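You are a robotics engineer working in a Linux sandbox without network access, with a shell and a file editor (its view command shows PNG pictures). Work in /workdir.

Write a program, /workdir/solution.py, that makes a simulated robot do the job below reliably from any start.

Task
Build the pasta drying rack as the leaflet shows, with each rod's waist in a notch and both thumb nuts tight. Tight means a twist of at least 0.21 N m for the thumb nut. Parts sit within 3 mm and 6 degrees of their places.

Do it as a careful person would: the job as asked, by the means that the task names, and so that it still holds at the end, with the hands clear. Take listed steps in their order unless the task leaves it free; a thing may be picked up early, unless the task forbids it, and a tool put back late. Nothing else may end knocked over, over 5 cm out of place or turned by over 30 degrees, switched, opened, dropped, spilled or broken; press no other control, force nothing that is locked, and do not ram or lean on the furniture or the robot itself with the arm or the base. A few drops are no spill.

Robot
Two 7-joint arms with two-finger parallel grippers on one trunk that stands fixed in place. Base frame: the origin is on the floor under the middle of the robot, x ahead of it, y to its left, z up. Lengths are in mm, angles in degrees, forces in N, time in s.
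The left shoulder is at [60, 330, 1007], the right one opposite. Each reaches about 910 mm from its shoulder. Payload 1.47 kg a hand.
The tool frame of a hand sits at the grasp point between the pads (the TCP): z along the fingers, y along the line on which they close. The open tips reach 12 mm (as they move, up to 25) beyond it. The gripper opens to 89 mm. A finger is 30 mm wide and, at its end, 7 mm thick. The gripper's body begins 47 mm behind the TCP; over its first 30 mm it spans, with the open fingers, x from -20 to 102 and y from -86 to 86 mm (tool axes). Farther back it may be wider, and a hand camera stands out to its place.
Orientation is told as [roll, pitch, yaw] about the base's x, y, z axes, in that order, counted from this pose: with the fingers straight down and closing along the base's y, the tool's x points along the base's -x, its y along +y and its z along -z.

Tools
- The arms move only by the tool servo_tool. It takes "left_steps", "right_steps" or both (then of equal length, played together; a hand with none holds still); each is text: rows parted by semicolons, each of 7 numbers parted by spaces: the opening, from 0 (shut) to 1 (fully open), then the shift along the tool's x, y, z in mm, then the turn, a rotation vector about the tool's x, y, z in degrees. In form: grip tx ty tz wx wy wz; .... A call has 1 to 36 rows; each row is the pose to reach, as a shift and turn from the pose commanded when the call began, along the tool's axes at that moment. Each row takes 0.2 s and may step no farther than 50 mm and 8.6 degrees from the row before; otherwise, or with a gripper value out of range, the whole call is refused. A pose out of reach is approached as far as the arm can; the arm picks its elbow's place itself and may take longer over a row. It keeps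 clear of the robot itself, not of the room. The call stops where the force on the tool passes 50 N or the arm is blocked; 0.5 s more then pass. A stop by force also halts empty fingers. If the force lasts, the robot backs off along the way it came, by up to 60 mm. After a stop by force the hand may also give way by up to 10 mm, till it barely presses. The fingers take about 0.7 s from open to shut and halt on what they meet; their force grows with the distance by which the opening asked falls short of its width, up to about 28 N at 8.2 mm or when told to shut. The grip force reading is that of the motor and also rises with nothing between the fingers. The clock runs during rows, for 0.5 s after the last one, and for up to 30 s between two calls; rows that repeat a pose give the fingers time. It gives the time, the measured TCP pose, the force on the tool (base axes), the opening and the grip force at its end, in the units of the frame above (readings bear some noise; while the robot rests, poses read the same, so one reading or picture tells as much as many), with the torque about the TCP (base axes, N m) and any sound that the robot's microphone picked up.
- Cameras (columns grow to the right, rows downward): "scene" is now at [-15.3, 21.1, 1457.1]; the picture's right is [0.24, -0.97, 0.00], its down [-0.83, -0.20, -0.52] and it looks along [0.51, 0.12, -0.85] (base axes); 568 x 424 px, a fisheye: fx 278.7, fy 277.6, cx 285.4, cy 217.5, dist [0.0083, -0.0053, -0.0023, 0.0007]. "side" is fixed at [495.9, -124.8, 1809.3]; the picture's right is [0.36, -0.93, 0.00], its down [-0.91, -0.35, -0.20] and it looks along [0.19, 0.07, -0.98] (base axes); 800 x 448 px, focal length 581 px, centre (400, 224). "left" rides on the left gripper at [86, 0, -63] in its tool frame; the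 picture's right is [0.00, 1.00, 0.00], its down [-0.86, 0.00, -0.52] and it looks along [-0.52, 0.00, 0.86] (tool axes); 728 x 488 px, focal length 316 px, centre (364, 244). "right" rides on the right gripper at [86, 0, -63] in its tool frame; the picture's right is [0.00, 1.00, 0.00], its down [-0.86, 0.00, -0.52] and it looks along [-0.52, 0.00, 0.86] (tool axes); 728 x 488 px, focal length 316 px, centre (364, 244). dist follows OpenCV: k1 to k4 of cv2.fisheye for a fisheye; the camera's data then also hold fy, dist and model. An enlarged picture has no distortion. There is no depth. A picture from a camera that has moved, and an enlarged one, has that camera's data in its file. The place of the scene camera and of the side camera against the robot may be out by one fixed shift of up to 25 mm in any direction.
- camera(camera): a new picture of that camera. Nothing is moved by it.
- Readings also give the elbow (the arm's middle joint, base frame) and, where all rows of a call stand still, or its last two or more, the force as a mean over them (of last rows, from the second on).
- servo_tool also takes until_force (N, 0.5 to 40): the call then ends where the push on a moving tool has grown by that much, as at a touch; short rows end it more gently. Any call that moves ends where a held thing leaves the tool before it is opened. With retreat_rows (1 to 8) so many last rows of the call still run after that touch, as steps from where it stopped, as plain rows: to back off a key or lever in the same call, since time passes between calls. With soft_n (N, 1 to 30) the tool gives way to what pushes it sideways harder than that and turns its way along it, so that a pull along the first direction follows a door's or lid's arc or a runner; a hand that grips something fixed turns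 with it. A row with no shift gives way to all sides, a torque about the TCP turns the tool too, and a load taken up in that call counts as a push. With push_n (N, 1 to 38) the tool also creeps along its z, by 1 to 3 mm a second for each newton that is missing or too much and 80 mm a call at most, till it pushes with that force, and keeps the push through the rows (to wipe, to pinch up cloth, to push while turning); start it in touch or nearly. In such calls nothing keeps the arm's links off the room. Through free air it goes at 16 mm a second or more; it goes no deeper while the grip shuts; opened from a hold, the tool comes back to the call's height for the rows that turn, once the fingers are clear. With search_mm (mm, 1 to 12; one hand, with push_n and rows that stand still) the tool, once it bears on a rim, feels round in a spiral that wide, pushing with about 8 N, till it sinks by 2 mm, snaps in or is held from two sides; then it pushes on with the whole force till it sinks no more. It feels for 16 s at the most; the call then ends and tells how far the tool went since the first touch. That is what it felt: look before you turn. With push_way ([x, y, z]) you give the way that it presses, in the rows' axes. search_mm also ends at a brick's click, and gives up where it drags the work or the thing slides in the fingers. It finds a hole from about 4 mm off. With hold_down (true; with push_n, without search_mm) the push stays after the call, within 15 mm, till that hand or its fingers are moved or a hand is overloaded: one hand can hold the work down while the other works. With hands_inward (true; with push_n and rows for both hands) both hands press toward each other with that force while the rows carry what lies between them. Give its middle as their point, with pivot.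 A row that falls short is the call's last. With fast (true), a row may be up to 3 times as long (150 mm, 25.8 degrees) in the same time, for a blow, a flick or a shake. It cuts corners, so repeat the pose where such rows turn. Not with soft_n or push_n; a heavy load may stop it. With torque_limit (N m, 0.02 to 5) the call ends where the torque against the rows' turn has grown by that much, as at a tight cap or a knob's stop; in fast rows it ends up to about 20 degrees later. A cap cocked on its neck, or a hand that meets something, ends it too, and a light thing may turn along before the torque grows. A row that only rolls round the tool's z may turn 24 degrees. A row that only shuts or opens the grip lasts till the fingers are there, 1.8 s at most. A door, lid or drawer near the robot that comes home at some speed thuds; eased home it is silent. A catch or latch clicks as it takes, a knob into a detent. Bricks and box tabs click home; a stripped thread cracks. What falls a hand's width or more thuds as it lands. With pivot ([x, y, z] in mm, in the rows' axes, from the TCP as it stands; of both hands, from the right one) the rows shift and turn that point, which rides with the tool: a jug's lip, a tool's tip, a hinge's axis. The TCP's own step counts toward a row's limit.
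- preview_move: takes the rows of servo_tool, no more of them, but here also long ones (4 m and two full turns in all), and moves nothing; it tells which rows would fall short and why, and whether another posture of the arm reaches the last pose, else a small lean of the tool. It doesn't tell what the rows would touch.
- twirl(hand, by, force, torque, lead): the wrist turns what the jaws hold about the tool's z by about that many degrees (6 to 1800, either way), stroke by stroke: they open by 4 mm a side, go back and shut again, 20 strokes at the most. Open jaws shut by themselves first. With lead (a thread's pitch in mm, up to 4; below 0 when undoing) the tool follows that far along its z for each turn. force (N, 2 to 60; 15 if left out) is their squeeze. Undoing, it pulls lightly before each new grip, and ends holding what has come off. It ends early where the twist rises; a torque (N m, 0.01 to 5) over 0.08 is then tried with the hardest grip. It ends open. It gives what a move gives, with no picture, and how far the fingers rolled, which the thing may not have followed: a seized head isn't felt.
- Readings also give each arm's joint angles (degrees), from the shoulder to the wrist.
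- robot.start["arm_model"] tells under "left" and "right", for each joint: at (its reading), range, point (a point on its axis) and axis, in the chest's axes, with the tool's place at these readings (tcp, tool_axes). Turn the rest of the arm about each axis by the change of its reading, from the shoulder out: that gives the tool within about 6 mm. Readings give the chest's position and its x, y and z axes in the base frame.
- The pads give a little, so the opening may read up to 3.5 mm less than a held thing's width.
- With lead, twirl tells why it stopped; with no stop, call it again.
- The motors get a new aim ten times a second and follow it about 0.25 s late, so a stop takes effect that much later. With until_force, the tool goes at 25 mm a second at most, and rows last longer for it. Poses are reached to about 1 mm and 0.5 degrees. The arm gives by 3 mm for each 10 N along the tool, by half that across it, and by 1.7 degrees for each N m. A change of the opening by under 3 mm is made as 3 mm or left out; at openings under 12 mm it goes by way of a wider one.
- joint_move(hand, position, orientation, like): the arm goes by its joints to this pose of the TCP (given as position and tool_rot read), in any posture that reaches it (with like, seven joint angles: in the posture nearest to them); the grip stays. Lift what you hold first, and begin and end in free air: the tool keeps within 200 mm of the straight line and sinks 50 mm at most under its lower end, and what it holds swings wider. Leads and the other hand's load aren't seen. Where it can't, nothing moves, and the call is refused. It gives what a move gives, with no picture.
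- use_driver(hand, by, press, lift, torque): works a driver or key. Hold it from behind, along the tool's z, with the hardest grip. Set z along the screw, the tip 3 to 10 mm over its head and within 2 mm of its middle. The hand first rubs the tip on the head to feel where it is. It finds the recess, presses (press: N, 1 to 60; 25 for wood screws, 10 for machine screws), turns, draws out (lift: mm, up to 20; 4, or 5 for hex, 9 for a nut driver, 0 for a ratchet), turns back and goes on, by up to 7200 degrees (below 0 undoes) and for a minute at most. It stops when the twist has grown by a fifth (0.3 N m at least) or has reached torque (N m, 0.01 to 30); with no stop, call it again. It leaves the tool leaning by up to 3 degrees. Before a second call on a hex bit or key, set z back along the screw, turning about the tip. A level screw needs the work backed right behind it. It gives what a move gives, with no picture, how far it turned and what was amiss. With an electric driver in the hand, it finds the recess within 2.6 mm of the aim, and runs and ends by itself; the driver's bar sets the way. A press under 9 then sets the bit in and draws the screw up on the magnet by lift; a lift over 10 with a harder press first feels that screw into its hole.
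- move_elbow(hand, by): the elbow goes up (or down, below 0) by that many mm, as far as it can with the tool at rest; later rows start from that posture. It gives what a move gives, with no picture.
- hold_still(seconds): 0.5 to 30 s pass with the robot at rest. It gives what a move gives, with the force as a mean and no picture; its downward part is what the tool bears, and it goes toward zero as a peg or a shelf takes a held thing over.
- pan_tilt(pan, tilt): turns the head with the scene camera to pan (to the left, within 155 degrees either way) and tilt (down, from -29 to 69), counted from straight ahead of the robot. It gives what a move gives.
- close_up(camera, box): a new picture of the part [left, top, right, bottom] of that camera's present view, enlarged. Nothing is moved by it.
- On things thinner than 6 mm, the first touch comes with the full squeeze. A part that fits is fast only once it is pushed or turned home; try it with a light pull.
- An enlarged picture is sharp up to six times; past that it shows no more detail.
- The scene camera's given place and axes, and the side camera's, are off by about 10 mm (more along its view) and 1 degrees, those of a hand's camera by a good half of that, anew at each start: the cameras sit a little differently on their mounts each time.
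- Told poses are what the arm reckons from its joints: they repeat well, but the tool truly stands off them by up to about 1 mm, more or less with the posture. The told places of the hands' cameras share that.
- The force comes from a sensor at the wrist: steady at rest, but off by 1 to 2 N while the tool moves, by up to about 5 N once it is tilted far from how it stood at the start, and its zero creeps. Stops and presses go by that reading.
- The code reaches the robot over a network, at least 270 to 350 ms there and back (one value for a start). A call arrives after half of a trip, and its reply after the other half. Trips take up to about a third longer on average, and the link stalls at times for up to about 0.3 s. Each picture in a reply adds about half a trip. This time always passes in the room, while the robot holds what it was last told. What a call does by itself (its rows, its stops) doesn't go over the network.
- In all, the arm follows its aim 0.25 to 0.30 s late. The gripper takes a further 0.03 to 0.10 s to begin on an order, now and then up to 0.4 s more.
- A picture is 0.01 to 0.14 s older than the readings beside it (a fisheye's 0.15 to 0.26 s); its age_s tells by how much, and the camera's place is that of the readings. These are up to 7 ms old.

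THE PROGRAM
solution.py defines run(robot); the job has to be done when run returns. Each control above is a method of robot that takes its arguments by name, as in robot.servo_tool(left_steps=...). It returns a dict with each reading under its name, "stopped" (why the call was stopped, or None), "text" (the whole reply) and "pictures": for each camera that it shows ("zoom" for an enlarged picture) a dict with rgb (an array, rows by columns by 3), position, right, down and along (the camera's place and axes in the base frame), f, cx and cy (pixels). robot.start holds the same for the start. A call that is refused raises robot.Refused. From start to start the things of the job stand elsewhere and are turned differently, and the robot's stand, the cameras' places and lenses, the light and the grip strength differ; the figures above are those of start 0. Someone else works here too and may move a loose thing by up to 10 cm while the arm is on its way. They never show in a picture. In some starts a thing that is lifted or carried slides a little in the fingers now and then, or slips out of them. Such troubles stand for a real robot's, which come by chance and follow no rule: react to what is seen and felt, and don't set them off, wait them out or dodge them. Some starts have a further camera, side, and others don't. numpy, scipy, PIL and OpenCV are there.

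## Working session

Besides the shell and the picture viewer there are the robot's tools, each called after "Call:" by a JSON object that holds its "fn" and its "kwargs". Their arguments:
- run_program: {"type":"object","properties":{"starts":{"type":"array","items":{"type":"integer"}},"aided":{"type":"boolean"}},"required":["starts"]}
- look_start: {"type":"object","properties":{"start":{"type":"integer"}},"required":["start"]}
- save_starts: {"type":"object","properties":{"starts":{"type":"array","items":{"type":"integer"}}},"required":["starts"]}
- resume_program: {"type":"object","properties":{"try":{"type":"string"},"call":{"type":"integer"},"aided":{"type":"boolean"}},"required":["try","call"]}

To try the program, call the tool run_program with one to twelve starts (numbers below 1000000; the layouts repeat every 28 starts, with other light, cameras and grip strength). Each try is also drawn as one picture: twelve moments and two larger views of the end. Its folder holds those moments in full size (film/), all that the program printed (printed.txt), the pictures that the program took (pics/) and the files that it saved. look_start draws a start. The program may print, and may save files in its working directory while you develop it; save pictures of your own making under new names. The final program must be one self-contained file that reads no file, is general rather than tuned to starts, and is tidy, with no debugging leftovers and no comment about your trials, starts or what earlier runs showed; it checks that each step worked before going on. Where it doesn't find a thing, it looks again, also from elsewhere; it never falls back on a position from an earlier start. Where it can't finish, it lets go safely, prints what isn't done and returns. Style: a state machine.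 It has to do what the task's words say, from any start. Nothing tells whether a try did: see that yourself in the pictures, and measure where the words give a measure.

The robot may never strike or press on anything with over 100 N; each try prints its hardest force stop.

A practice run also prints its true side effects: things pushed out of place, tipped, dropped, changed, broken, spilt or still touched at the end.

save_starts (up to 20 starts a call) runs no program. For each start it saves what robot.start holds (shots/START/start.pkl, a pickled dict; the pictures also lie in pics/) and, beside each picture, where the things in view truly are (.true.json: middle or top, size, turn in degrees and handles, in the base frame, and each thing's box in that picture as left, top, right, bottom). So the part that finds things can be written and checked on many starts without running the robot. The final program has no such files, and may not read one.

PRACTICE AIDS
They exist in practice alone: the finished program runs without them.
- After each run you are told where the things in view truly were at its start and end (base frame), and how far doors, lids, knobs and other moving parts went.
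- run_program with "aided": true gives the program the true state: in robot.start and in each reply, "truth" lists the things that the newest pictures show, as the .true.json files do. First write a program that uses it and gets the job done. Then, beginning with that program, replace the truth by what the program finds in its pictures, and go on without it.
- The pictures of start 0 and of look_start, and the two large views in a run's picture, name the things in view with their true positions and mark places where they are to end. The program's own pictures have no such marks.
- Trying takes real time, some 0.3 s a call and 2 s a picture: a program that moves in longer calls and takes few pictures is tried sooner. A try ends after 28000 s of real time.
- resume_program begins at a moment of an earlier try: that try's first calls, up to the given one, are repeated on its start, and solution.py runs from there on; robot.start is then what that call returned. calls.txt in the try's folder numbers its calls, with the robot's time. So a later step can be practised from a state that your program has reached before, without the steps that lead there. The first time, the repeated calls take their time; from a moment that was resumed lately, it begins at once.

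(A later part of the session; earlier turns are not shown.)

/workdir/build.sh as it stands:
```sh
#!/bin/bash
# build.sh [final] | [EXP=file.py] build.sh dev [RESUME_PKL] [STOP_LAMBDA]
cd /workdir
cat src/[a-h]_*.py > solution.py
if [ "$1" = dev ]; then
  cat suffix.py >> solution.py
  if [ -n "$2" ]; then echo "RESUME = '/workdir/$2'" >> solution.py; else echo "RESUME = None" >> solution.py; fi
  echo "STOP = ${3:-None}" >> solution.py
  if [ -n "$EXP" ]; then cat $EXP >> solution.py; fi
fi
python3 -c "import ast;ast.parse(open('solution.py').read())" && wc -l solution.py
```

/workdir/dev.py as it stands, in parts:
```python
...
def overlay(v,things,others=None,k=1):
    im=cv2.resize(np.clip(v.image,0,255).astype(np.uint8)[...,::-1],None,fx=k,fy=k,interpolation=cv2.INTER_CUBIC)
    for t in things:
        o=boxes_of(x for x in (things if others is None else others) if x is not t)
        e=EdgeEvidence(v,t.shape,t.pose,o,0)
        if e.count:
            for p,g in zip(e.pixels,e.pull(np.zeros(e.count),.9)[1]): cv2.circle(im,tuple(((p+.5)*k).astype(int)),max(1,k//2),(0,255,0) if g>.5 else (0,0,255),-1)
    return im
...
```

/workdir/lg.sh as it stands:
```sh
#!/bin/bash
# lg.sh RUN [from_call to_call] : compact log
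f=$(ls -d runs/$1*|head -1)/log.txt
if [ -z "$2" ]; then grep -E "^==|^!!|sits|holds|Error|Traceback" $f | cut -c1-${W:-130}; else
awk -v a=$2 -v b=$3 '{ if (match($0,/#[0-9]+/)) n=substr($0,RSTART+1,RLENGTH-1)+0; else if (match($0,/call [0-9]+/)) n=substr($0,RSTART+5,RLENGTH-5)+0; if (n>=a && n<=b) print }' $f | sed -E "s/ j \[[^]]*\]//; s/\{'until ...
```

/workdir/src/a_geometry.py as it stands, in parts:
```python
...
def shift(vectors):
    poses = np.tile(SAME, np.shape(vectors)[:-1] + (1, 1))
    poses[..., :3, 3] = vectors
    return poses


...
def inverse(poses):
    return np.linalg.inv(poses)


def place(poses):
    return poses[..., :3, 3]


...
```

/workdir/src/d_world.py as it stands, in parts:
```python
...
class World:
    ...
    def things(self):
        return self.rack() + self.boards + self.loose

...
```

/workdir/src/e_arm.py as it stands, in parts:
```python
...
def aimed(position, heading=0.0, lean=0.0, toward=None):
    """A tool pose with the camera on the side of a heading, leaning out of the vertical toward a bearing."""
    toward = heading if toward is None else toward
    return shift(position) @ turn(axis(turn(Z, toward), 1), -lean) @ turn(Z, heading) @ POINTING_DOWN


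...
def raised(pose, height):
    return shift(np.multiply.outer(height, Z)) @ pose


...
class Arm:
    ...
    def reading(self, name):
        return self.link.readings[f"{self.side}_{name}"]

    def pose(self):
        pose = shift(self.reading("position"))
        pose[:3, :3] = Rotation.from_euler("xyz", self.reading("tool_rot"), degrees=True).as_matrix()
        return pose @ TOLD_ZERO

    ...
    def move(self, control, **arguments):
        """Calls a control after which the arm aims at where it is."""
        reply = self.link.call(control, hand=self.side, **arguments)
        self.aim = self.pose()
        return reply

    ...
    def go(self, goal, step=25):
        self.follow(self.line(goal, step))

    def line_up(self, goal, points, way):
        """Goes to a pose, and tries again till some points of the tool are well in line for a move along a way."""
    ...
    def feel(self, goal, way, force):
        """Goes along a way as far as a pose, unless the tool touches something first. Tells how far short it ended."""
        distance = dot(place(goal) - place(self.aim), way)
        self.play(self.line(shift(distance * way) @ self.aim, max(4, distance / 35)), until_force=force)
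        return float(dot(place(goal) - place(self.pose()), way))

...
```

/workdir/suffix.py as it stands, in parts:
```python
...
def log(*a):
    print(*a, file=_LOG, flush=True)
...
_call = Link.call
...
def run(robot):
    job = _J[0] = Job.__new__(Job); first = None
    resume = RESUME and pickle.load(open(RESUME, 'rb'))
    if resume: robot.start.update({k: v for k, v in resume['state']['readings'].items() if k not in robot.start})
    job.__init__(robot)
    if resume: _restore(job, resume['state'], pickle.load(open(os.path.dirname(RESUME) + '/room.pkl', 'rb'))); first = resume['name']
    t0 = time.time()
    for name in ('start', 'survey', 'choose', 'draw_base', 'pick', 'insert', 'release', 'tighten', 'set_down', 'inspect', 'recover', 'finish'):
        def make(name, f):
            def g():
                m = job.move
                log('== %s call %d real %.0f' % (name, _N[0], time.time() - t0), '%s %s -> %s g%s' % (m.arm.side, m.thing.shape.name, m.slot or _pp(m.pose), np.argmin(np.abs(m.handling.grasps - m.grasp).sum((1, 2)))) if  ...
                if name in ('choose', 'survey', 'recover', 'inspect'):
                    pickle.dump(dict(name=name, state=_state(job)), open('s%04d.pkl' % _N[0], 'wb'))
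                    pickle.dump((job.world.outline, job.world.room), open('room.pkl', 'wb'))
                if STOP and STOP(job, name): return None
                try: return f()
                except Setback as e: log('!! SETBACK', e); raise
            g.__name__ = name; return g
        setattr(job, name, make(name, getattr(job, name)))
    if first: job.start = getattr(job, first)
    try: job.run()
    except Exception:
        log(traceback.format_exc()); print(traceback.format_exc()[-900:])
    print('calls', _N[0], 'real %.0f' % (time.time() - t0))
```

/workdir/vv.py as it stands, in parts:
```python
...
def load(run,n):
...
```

Call:
{"fn": "resume_program", "kwargs": {"try": "014_start2", "call": 168, "aided": true}}

```text
start 2: the program ran to its end; ended at 775 s after 361 calls; force stops 0; side effects: rack nut0 is still touched; picture: runs/015_start2/film.png
truly, at the start (base frame, mm): pasta rack base middle [733.0, -201.0, 754.0], turned -91.0 degrees; square post middle [711.0, -532.0, 771.0], turned -92.0 degrees; square post middle [709.0, -582.0, 771.0], turned -92.0 degrees; notched beam middle [713.0, -420.0, 770.0], turned -2.0 degrees; clamp rail middle [711.0, -478.0, 766.0], turned -2.0 degrees; drying rod middle [698.0, 200.0, 768.0], turned -91.0 degrees; drying rod middle [697.0, 169.0, 768.0], turned -91.0 degrees; drying rod middle [696.0, 138.0, 768.0], turned -91.0 degrees; drying rod middle [695.0, 107.0, 768.0], turned -91.0 degrees; drying rod middle [695.0, 76.0, 768.0], turned -91.0 degrees; drying rod middle [694.0, 45.0, 768.0], turned -91.0 degrees; drying rod middle [693.0, 14.0, 768.0], turned -91.0 degrees; drying rod middle [693.0, -17.0, 768.0], turned -91.0 degrees; thumb nut middle [663.0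, -640.0, 760.0], turned -3.0 degrees; thumb nut middle [569.0, -629.0, 760.0], turned 59.0 degrees; rack rod board middle [695.0, 91.0, 754.0], turned -91.0 degrees
truly, at the end (base frame, mm): pasta rack base middle [611.0, -200.0, 754.0], turned -91.0 degrees; square post middle [613.0, -77.0, 869.0], turned -1.0 degrees; square post middle [610.0, -314.0, 890.0], turned -1.0 degrees; notched beam middle [612.0, -190.0, 972.0], turned 90.0 degrees; clamp rail middle [611.0, -189.0, 988.0], turned 89.0 degrees; drying rod middle [612.0, -94.0, 969.0], turned -91.0 degrees; drying rod middle [612.0, -122.0, 971.0], turned -92.0 degrees; drying rod middle [612.0, -148.0, 974.0], turned -91.0 degrees; drying rod middle [612.0, -176.0, 976.0], turned -92.0 degrees; drying rod middle [612.0, -202.0, 978.0], turned -91.0 degrees; drying rod middle [611.0, -229.0, 981.0], turned -91.0 degrees; drying rod middle [612.0, -256.0, 983.0], turned -91.0 degrees; drying rod middle [611.0, -283.0, 985.0], turned -92.0 degrees; thumb nut middle [610.0, -242.0, 1024.0], turned 85.0 degrees; thumb nut middle [569.0, -629.0, 760.0], turned 59.0 degrees; rack frame board middle [709.0, -524.0, 750.0], turned -92.0 degrees
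Setback in insert: the nut does not show in the fingers as it should.
Setback in set_down: the nut does not show in the fingers as it should.
calls 529 real 743
```

```bash
cd /workdir; ./lg.sh 015 168 440 | grep -E "^==|hold ch|sits|holds|uf2.5|uf5" | grep -v "== choose\|== release\|== insert" | cut -c1-120; cat t12.out | tail -20 | grep -c . ; grep -E "STUCK|NOROUTE|Error" t12.out | cut -c1-300
```

```text
== pick call 168 real 0 right rod -> rod 1 g14
 hold change [ 0.4 0.6 -0.3] [0. 0.5 0.3] like 0.76 1.12 1.05
 #198 servo r n6 uf2.5 [555.9,-294.1,988.4] [0.1,20.5,179.5] F [0.1,-0.5,1.7] w 12.2 t309 
 hold change [-0.1 0.3 4.6] [-0. -4.5 0.3] like 0.78 1.06 1.15
 sits rod 1 False [0.2 0.4 1.3] 175.3
 hold change [ 0. -0.1 0.3] [-0. -0.1 -0.1] like 0.78 1.15 1.08
 #211 servo r n6 uf2.5 [558.6,-293.8,988.2] [-0.1,15.8,179.0] F [-0.3,-0.2,0.7] w 11.8 t327 stopped in row 6 (right hand
 hold change [-0.3 0.1 3.4] [-0. -2.7 0.1] like 0.78 1.16 1.03
 sits rod 1 True [-0.1 0.3 0.5] 177.2
 sits rod 1 True [ 0.2 0.6 -2.1] 179.1
 holds rod 1 True like 0.89
== pick call 217 real 99 right rod -> rod 2 g12
 hold change [-0.2 0.4 -0.5] [0. 0.4 0.2] like 0.80 1.19 1.08
 #241 servo r n6 uf2.5 [557.3,-267.2,986.8] [0.0,20.2,179.3] F [-0.4,0.1,0.6] w 11.8 t373 stopped in row 6 (right hand):
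 hold change [ 0.2 0.1 -1. ] [0. 0.5 0. ] like 0.79 1.18 1.1
 sits rod 2 True [ 0.5 -0.3 -1.6] 179.7
 sits rod 2 True [ 0.6 -0.7 -1.5] 179.3
 holds rod 2 True like 0.90
== pick call 247 real 154 right rod -> rod 3 g12
 hold change [ 0.2 0.4 -0.2] [0. 0.4 0.2] like 0.80 1.18 1.08
 #273 servo r n6 uf2.5 [556.7,-240.2,987.1] [0.0,20.4,179.7] F [-0.5,0.1,0.4] w 11.8 t418 stopped in row 6 (right hand):
 hold change [ 0.1 0.1 -0.9] [ 0. 0.4 -0. ] like 0.78 1.17 1.09
 sits rod 3 True [ 0.4 0.4 -1.2] 179.6
 sits rod 3 True [ 0.8 0.2 -1.6] 179.2
 holds rod 3 True like 0.91
== pick call 279 real 206 right rod -> rod 4 g12
 hold change [-0.1 0.4 -0.4] [0. 0.4 0.2] like 0.81 1.19 1.06
 #303 servo r n6 uf2.5 [557.7,-213.2,987.0] [0.0,20.6,179.5] F [-0.7,-0.1,0.8] w 11.8 t460 stopped in row 6 (right hand)
 hold change [ 0.1 0.1 -0.6] [ 0. 0.1 -0. ] like 0.81 1.21 1.11
 sits rod 4 True [ 1.1 0.1 -1. ] 180.0
 sits rod 4 True [ 1.3 0.1 -1.5] 179.4
 holds rod 4 True like 0.91
== pick call 309 real 257 right rod -> rod 5 g12
 hold change [-0.1 0.3 -0.2] [0. 0.2 0. ] like 0.80 1.17 1.07
 #334 servo r n6 uf2.5 [556.5,-185.2,987.2] [0.0,20.2,179.6] F [0.1,0.0,0.7] w 11.8 t504 stopped in row 6 (right hand): 
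 hold change [ 0.3 0.2 -1.7] [0. 0.8 0.1] like 0.79 1.18 1.09
 sits rod 5 True [ 0.4 0.9 -1.9] 179.0
 sits rod 5 True [ 0.5 0.3 -1.9] 179.1
 holds rod 5 True like 0.93
== pick call 340 real 315 right rod -> rod 6 g12
 hold change [-0.1 0.2 -0.8] [ 0. 0.5 -0.1] like 0.79 1.16 1.08
 #366 servo r n6 uf2.5 [557.9,-159.1,986.6] [0.1,20.3,180.0] F [-0.2,0.0,0.1] w 12.2 t548 stopped in row 6 (right hand):
 hold change [-0. 0.2 0.8] [-0. -1.4 0.2] like 0.77 1.13 1.08
 sits rod 6 True [-0.4 0.5 -0.5] 178.4
 sits rod 6 True [-0.1 0. -1.5] 179.4
 holds rod 6 True like 0.92
== pick call 372 real 384 right rod -> rod 7 g12
 hold change [ 0. 0.2 -0.4] [ 0. 0.4 -0.1] like 0.74 1.1 1.04
 #395 servo r n6 uf2.5 [558.3,-132.3,987.1] [0.2,20.2,179.9] F [-0.4,-0.1,0.5] w 12.2 t590 stopped in row 6 (right hand)
 hold change [0.1 0.1 0.7] [-0. -1.3 0.1] like 0.74 1.1 1.06
 sits rod 7 True [-0.1 0.1 -0.7] 178.5
 sits rod 7 True [ 0.6 -0.3 -1.8] 179.2
 holds rod 7 True like 0.92
== pick call 401 real 449 right rod -> rod 8 g12
 hold change [-0.5 0.6 -2.6] [0. 2.3 0.4] like 0.81 1.19 1.08
 hold change [ 0. 0. -0.4] [0. 0.2 0. ] like 0.81 1.2 1.19
 #431 servo r n6 uf2.5 [556.4,-105.1,986.3] [0.0,22.3,179.1] F [-0.4,0.0,0.2] w 12.2 t638 
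 hold change [ 0.2 0.1 -0.9] [0. 0.5 0. ] like 0.79 1.18 1.2
 sits rod 8 True [ 0.3 0.2 -4.2] 179.7
 sits rod 8 True [ 0.1 0.2 -1.7] 179.3
 holds rod 8 True like 0.92
== pick call 437 real 526 right rail -> rail g1
20
0 13s Rpo g8 0.0/1.4 Rpo g8 0.0/1.0 (to beam 36 rows 1s) (carry rod 23 rows 2s) [R nut g97 0.1/0.0->[ 640. -600.  750.] up1.0 1s] Rnu g0 0.0/0.0 !!NOROUTE carrynut [R nut g141 0.0/2.2->[640. 320. 764.] up0.9 2s] Lnu g0 0.0/0.0
```

```bash
cd /workdir && ./lg.sh 015 440 530 | grep -v "move_" | cut -c1-200 | tail -62
```

```text
 #470 servo r n3 [611.2,-178.2,1033.2] [0.0,9.7,-90.8] F [-0.3,0.0,-0.4] w 25.8 t690 
 #472 picture right
 hold change [-0.2 -0. -0.6] [0. 0.1 0. ] like 0.84 0.82 0.82
 #473 servo r n2 [611.0,-178.3,1029.2] [0.0,9.7,-90.7] F [-0.4,0.1,-0.5] w 25.8 t693 
 #474 servo r n2 [611.0,-178.3,1029.3] [0.0,9.7,-90.7] F [-0.3,-0.1,-0.5] w 25.8 t694 
 #475 servo r n8 uf5 [611.7,-177.3,1001.7] [0.1,9.7,-90.7] F [-0.8,-0.2,2.8] w 25.8 t697 
 #477 picture right
 hold change [0.6 0. 1. ] [0. 0.7 0. ] like 0.83 0.76 0.76
 sits rail True [ 0.6 1.2 -0.7] 0.8
== release call 477 real 607 
 #478 servo r n2 [611.6,-177.3,999.4] [0.1,9.7,-90.2] F [-0.5,0.2,0.1] w 42.2 t700 
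 #479 servo r n7 [610.8,-190.3,1068.3] [0.1,9.7,-90.2] F [-0.5,0.0,0.0] w 42.2 t702 
 #481 picture right
 sits rail True [ 0.6 0.3 -1.1] 0.2
 holds rail True like 0.88
== choose call 481 real 616 
== pick call 481 real 616 right nut -> right nut g0
 #483 servo r n30 [661.1,-639.1,853.5] [-0.2,-0.1,180.0] F [-0.4,-0.2,0.0] w 42.2 t712 
 #484 servo r n2 [661.1,-638.8,853.4] [-0.2,-0.1,180.0] F [-0.7,-0.1,-0.1] w 39.1 t713 
 #485 servo r n2 [663.3,-638.9,854.8] [-0.2,-0.1,180.0] F [-0.4,-0.2,0.1] w 39.1 t714 
 #487 picture right
 relocate nut [-1. 0.1 0.1] [ 662.5 -639.1 760.8] x[ 1. -0. -0.] z[0. 0.001 1. ] like 0.84
 #488 servo r n3 [662.8,-639.1,809.7] [0.2,0.0,179.5] F [-0.3,0.1,-0.2] w 39.1 t718 
 #490 picture right
 relocate nut [ 0.1 0. -0. ] [ 662.6 -639. 760.8] x[ 1. -0. -0.001] z[0.001 0.001 1. ] like 0.85
 #491 servo r n2 [662.6,-639.3,805.9] [0.2,0.1,-180.0] F [-0.4,0.2,-0.1] w 39.1 t721 
 #492 servo r n7 uf4 [662.8,-639.1,779.8] [0.2,0.1,-180.0] F [0.0,0.1,0.1] w 39.1 t723 
 #493 servo r n2 [662.5,-639.0,779.5] [0.2,0.0,-180.0] F [-0.2,0.1,0.0] w 28.1 t724 
 #494 servo r n5 [662.6,-638.9,809.7] [0.2,0.0,-180.0] F [-0.3,0.1,-0.4] w 28.1 t726 
== insert call 494 real 642 
 #496 servo r n14 [605.1,-392.1,1042.9] [-0.2,0.0,-90.6] F [-0.3,0.0,-0.8] w 28.1 t730 
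 #498 picture right
 #500 servo r n3 [657.9,-394.0,1030.8] [-0.2,0.0,-90.7] F [-0.1,0.3,-0.6] w 28.1 t734 
 #502 picture right
 rack [('base',[-2.7,-0.1,0.4]),('post',[-5.4,-0.1,0.3]),('post',[0.1,0.1,0.3]),('beam',[-2.7,-0.1,0.4])] like [0.78] base [ 608.2 -198.6 755.8] 90.82 tips [array([606.5,-81.7,992.7]),array(
 #504 servo r n5 [610.4,-317.5,1032.1] [0.0,0.0,-89.1] F [-0.1,0.0,-0.5] w 28.1 t738 
 #506 picture right
 hold change [-1.7 0.4 -0.8] [ 0. 2.5 -0. ] like 0.43 0.37 0.39
 #508 servo r n15 [610.1,-317.6,1060.1] [1.2,0.7,174.4] F [-0.3,-0.2,-0.9] w 28.1 t745 
 #509 servo r n12 [609.9,-317.7,1031.8] [0.0,2.6,106.0] F [-0.3,0.3,-0.8] w 28.1 t748 
 #511 picture right
 hold change [-0. -0.2 0.1] [ 0. -5.4 0. ] like 0.57 0.48 0.48
 #513 servo r n15 [610.2,-316.1,1060.4] [2.3,-0.7,-158.1] F [-0.3,-0.3,-0.3] w 28.1 t754 
 #514 servo r n12 [610.2,-314.6,1031.8] [0.1,-2.8,-89.2] F [-0.2,-0.1,-0.5] w 28.1 t757 
 #516 picture right
 hold change [0.2 0.1 0.2] [ 0. -0.5 -0. ] like 0.35 0.39 0.39
 #517 servo r n2 [610.0,-314.8,1027.7] [0.1,-3.3,-89.2] F [-0.4,0.2,-0.6] w 28.1 t760 
 #518 servo r n3 uf3 [610.3,-314.9,1015.8] [0.0,-3.2,-89.2] F [-0.7,0.2,0.2] w 27.7 t762 
 #520 picture right
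 hold change [0. 0. 0.] [-0. 0. 0.] like 0.17 0.33 0.37
!! SETBACK the nut does not show in the fingers as it should
== recover call 520 real 715 
 #521 servo r n7 [609.5,-315.5,1060.9] [0.1,-3.3,-89.2] F [-0.2,0.1,-0.7] w 27.7 t766 
== set_down call 521 real 725 
 #523 servo r n5 [610.1,-241.9,1043.0] [0.2,-3.2,-105.1] F [-0.3,0.3,-0.6] w 27.7 t768 
 #525 picture right
 hold change [-0.7 0.1 0.3] [ 0. -1. 0.] like 0.48 0.41 0.4
 #527 servo r n5 [609.4,-240.4,1042.6] [0.2,-4.1,-89.9] F [-0.4,0.1,-0.5] w 27.7 t773 
 #529 picture right
 hold change [0. 0. 0.] [ 0. -0. 0.] like 0.23 0.35 0.34
!! SETBACK the nut does not show in the fingers as it should
== recover call 529 real 743 
```

```bash
cd /workdir && python3 vv.py 015 490 498 502 506 511 520
```

```text
(no output)
```

View /workdir/v/o.png

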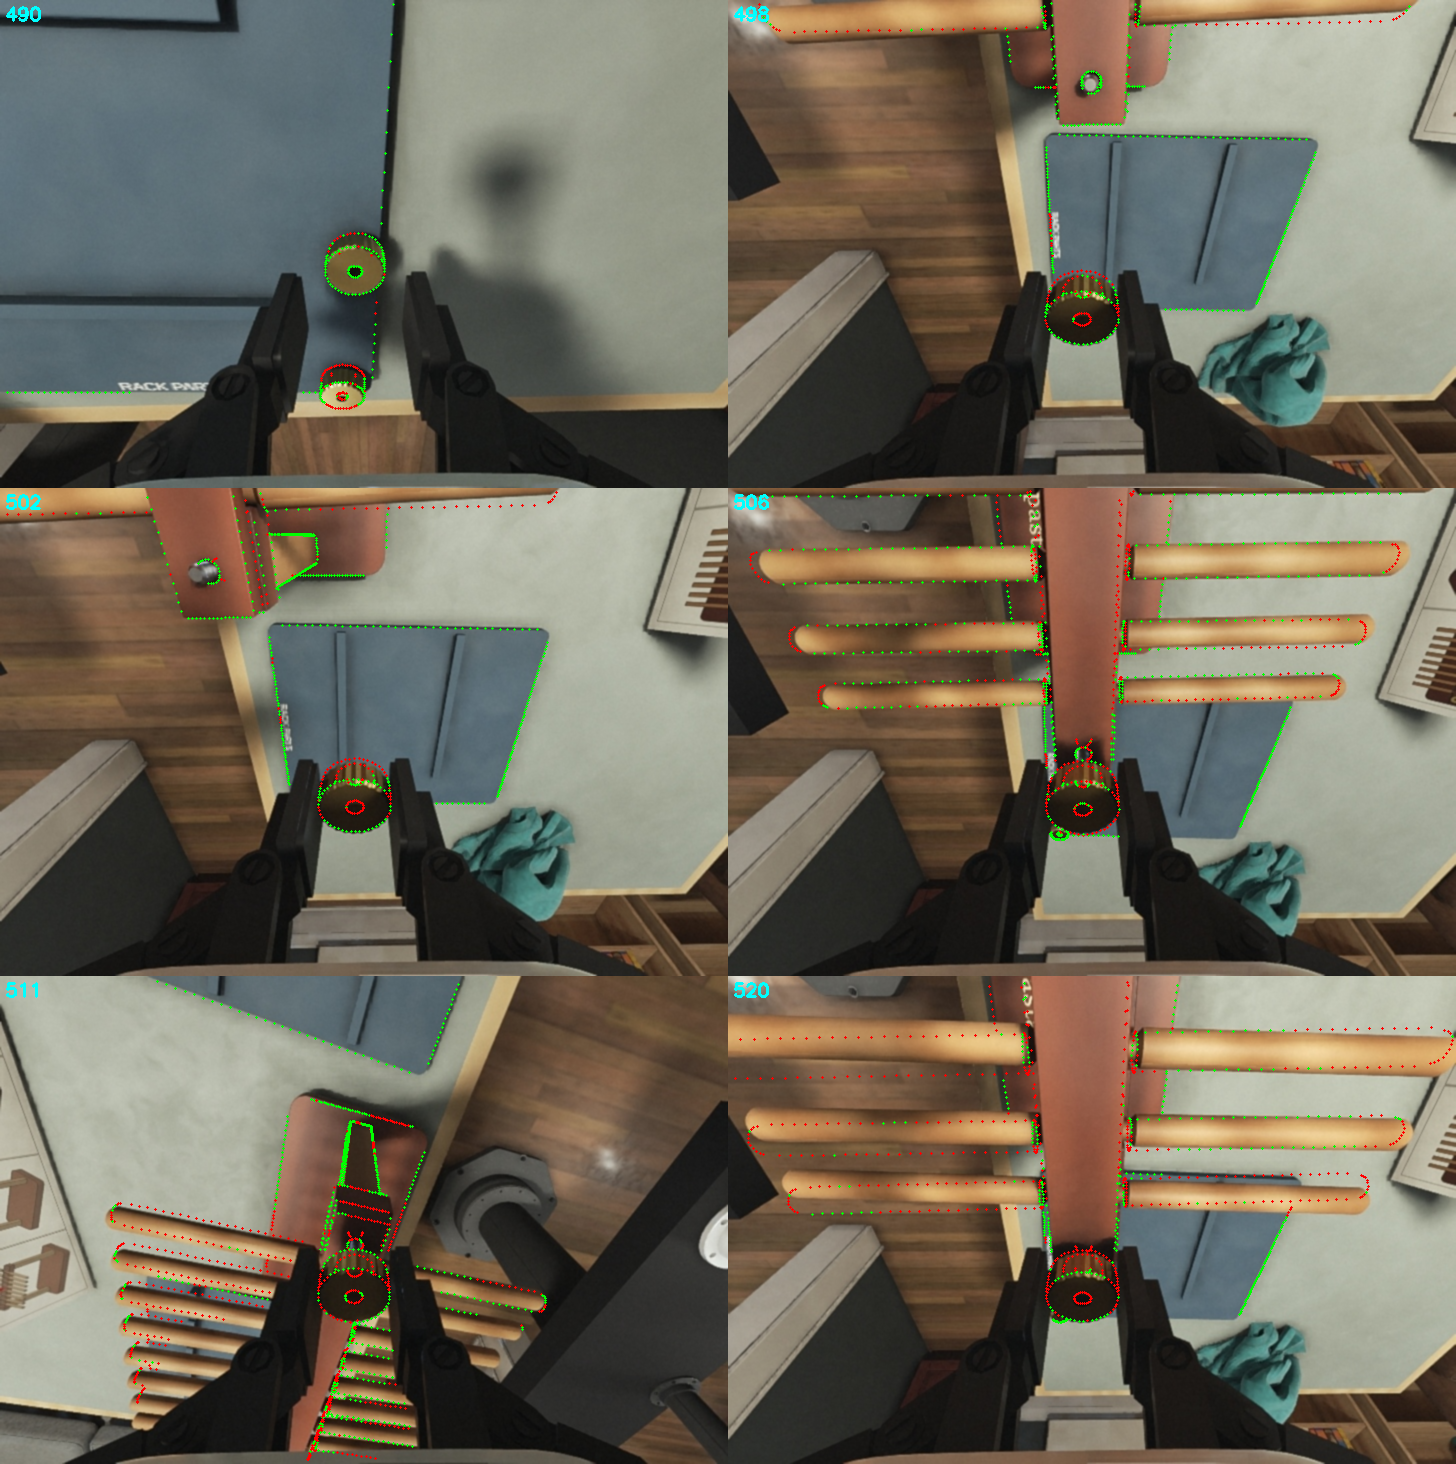

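```bash
cd /workdir && sed -i "s/first = resume\['name'\]/first = resume.get('name', 'choose')/" suffix.py && cat > t17.py <<'EOF'
from vv import *
ims=[]
for n in (490,498,502,506):
    v,W,a,d=load('015',n)
    y0=215 if n==490 else 255
    raw=np.clip((v.image/255)**.6*255,0,255).astype(np.uint8)[...,::-1]
    ims.append(np.vstack([cv2.resize(raw[y0:y0+100,305:405],None,fx=4,fy=4,interpolation=cv2.INTER_CUBIC),overlay(v,W.things(),k=4)[4*y0:4*y0+400,1220:1620]]))
cv2.imwrite('v/o.png',np.hstack(ims))
EOF
python3 t17.py; cat > x2.py <<'EOF'
def STOP(job,name):
    arm=job.arms[0];W=job.world
    tip=np.array([609.6,-317.0,992.3])
    def at(off,h): return aimed(tip+(off[0],off[1],10+h),-90+180)@inverse(shift(place(arm.hold)))
    hold=arm.hold.copy();held=arm.held
    def F(): return np.round(_call(arm.link,'hold_still',seconds=0.5)['right_force'],1)
    arm.go(at((0,0),25))
    for off in ((0,4),(0,3),(0,2.2),(0,1.5),(0,.7),(0,0),(0,-1.5),(0,-2.2),(0,-3),(2,0),(-2,0)):
        arm.line_up(at(off,6),place(hold)[None],Z)
        arm.feel(at(off,-7),-Z,3)
        z=arm.pose()[2,3];f1=F()
        log('OFF',off,'nut',(place(arm.pose()@hold)-tip-10*Z).round(1),f1)
        fs=[]
        for k in range(4):
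            arm.go(raised(arm.aim,1.5));fs.append((round(arm.pose()[2,3]-z,1),float(F()[2])))
        log('OFF   pull',fs)
        if fs[-1][1]<-1.8:
            arm.go(raised(arm.aim,-5.5))
            arm.move('twirl',by=-360,force=15,lead=-1)
            log('OFF   undone w',arm.reading('gripper_width'),arm.pose()[2,3]-z)
            if arm.reading('gripper_width')>31: return True
            arm.go(raised(arm.aim,6));log('OFF   F',F())
    return True
EOF
EXP=x2.py ./build.sh dev runs/015_start2/v0502.pkl
```

```text
2036 solution.py
```

View /workdir/v/o.png

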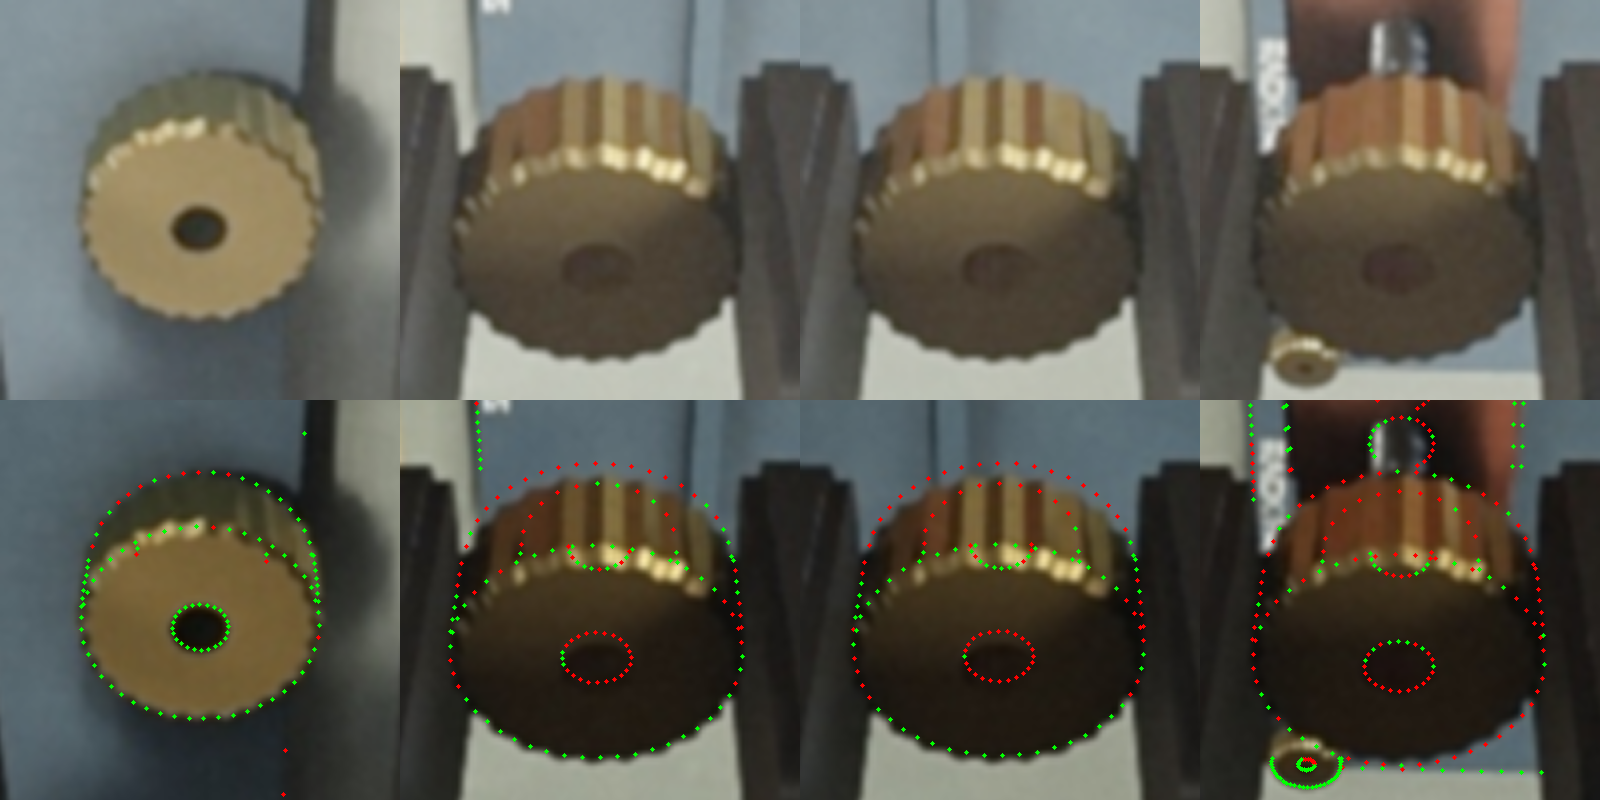

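Call:
{"fn": "resume_program", "kwargs": {"try": "015_start2", "call": 502, "aided": true}}

```text
start 2: the program ran to its end; ended at 863 s after 65 calls; force stops 0; side effects: none; picture: runs/016_start2/film.png
truly, at the start (base frame, mm): pasta rack base middle [733.0, -201.0, 754.0], turned -91.0 degrees; square post middle [711.0, -532.0, 771.0], turned -92.0 degrees; square post middle [709.0, -582.0, 771.0], turned -92.0 degrees; notched beam middle [713.0, -420.0, 770.0], turned -2.0 degrees; clamp rail middle [711.0, -478.0, 766.0], turned -2.0 degrees; drying rod middle [698.0, 200.0, 768.0], turned -91.0 degrees; drying rod middle [697.0, 169.0, 768.0], turned -91.0 degrees; drying rod middle [696.0, 138.0, 768.0], turned -91.0 degrees; drying rod middle [695.0, 107.0, 768.0], turned -91.0 degrees; drying rod middle [695.0, 76.0, 768.0], turned -91.0 degrees; drying rod middle [694.0, 45.0, 768.0], turned -91.0 degrees; drying rod middle [693.0, 14.0, 768.0], turned -91.0 degrees; drying rod middle [693.0, -17.0, 768.0], turned -91.0 degrees; thumb nut middle [663.0, -640.0, 760.0], turned -3.0 degrees; thumb nut middle [569.0, -629.0, 760.0], turned 59.0 degrees; rack rod board middle [695.0, 91.0, 754.0], turned -91.0 degrees
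truly, at the end (base frame, mm): pasta rack base middle [611.0, -200.0, 754.0], turned -91.0 degrees; square post middle [613.0, -82.0, 868.0], turned 0.0 degrees; square post middle [610.0, -318.0, 868.0], turned 2.0 degrees; notched beam middle [611.0, -200.0, 961.0], turned 90.0 degrees; clamp rail middle [612.0, -200.0, 977.0], turned 89.0 degrees; drying rod middle [612.0, -105.0, 966.0], turned -90.0 degrees; drying rod middle [612.0, -132.0, 966.0], turned -90.0 degrees; drying rod middle [611.0, -159.0, 966.0], turned -91.0 degrees; drying rod middle [612.0, -186.0, 966.0], turned -91.0 degrees; drying rod middle [612.0, -213.0, 966.0], turned -91.0 degrees; drying rod middle [612.0, -240.0, 966.0], turned -91.0 degrees; drying rod middle [612.0, -267.0, 966.0], turned -92.0 degrees; drying rod middle [612.0, -294.0, 966.0], turned -92.0 degrees; thumb nut middle [610.0, -318.0, 997.0], turned 90.0 degrees; thumb nut middle [569.0, -629.0, 760.0], turned 59.0 degrees; rack frame board middle [709.0, -524.0, 750.0], turned -92.0 degrees
calls 542 real 247
```

```bash
cd /workdir && grep -E "OFF|twirl|uf|until" runs/016_start2/log.txt | sed -E 's/np.float64//g; s/ j \[[^]]*\]//' | cut -c1-420
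```

```text
  #505 servo r n4 {'until_force': 3} [610.2, -313.2, 1018.2] [0.4, -0.1, -89.8] F [-0.5, 0.0, 0.4] w 28.1 t741 stopped in row 4 (right hand): the force on the tool changed by as much as was asked; the commanded pose now lies on the row's lin  
OFF (0, 4) nut [ 0.7  3.8 -2.8] [-0.7  0.   0.1]
OFF   pull [((2.1), -0.7), ((2.8), -0.6), ((4.6), -0.5), ((6.6), -0.7)]
  #511 servo r n4 {'until_force': 3} [609.7, -314.4, 1018.3] [-0.3, 0.5, -90.3] F [0.0, 0.0, 0.2] w 28.1 t755 stopped in row 4 (right hand): the force on the tool changed by as much as was asked; the commanded pose now lies on the row's lin  
OFF (0, 3) nut [-0.1  2.8 -2.7] [ 0.1  0.1 -0.1]
OFF   pull [((1.2), -0.6), ((3.4), -0.9), ((3.9), -1.0), ((5.9), -0.7)]
  #521 servo r n4 {'until_force': 3} [609.8, -315.1, 1018.2] [0.1, 0.0, -89.8] F [-0.6, 0.2, 0.2] w 28.1 t775 stopped in row 4 (right hand): the force on the tool changed by as much as was asked; the commanded pose now lies on the row's lin  
OFF (0, 2.2) nut [ 0.2  2.  -2.8] [-0.7  0.1 -0.1]
OFF   pull [((1.4), -0.6), ((3.7), -0.6), ((4.2), -0.5), ((5.9), -0.6)]
  #528 servo r n4 {'until_force': 3} [610.0, -315.2, 1018.0] [-0.4, 0.0, -90.3] F [-0.5, 0.2, 0.0] w 28.1 t790 stopped in row 4 (right hand): the force on the tool changed by as much as was asked; the commanded pose now lies on the row's lin  
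OFF (0, 1.5) nut [ 0.1  1.9 -3. ] [-0.5  0.2 -0.1]
OFF   pull [((1.8), -0.6), ((2.8), -0.5), ((4.8), -0.5), ((6.1), -0.5)]
  #536 servo r n4 {'until_force': 3} [609.4, -316.5, 1015.6] [0.1, 0.0, -89.8] F [-0.6, -0.3, 0.8] w 27.7 t808 stopped in row 4 (right hand): the force on the tool changed by as much as was asked; the commanded pose now lies on the row's lin  
OFF (0, 0.7) nut [-0.2  0.6 -5.4] [-0.4 -0.4  0.5]
OFF   pull [((0.0), -2.3), ((2.4), -2.7), ((3.6), -2.6), ((5.4), -2.9)]
  #542 twirl r n1  [609.4, -316.8, 1015.4] [0.2, -0.1, -87.2] F [-0.4, 0.1, -0.1] w 41.4 t863   ['fingers rolled: -360.0', 'strokes: 4']
OFF   undone w 41.4 -0.20000000000004547
```

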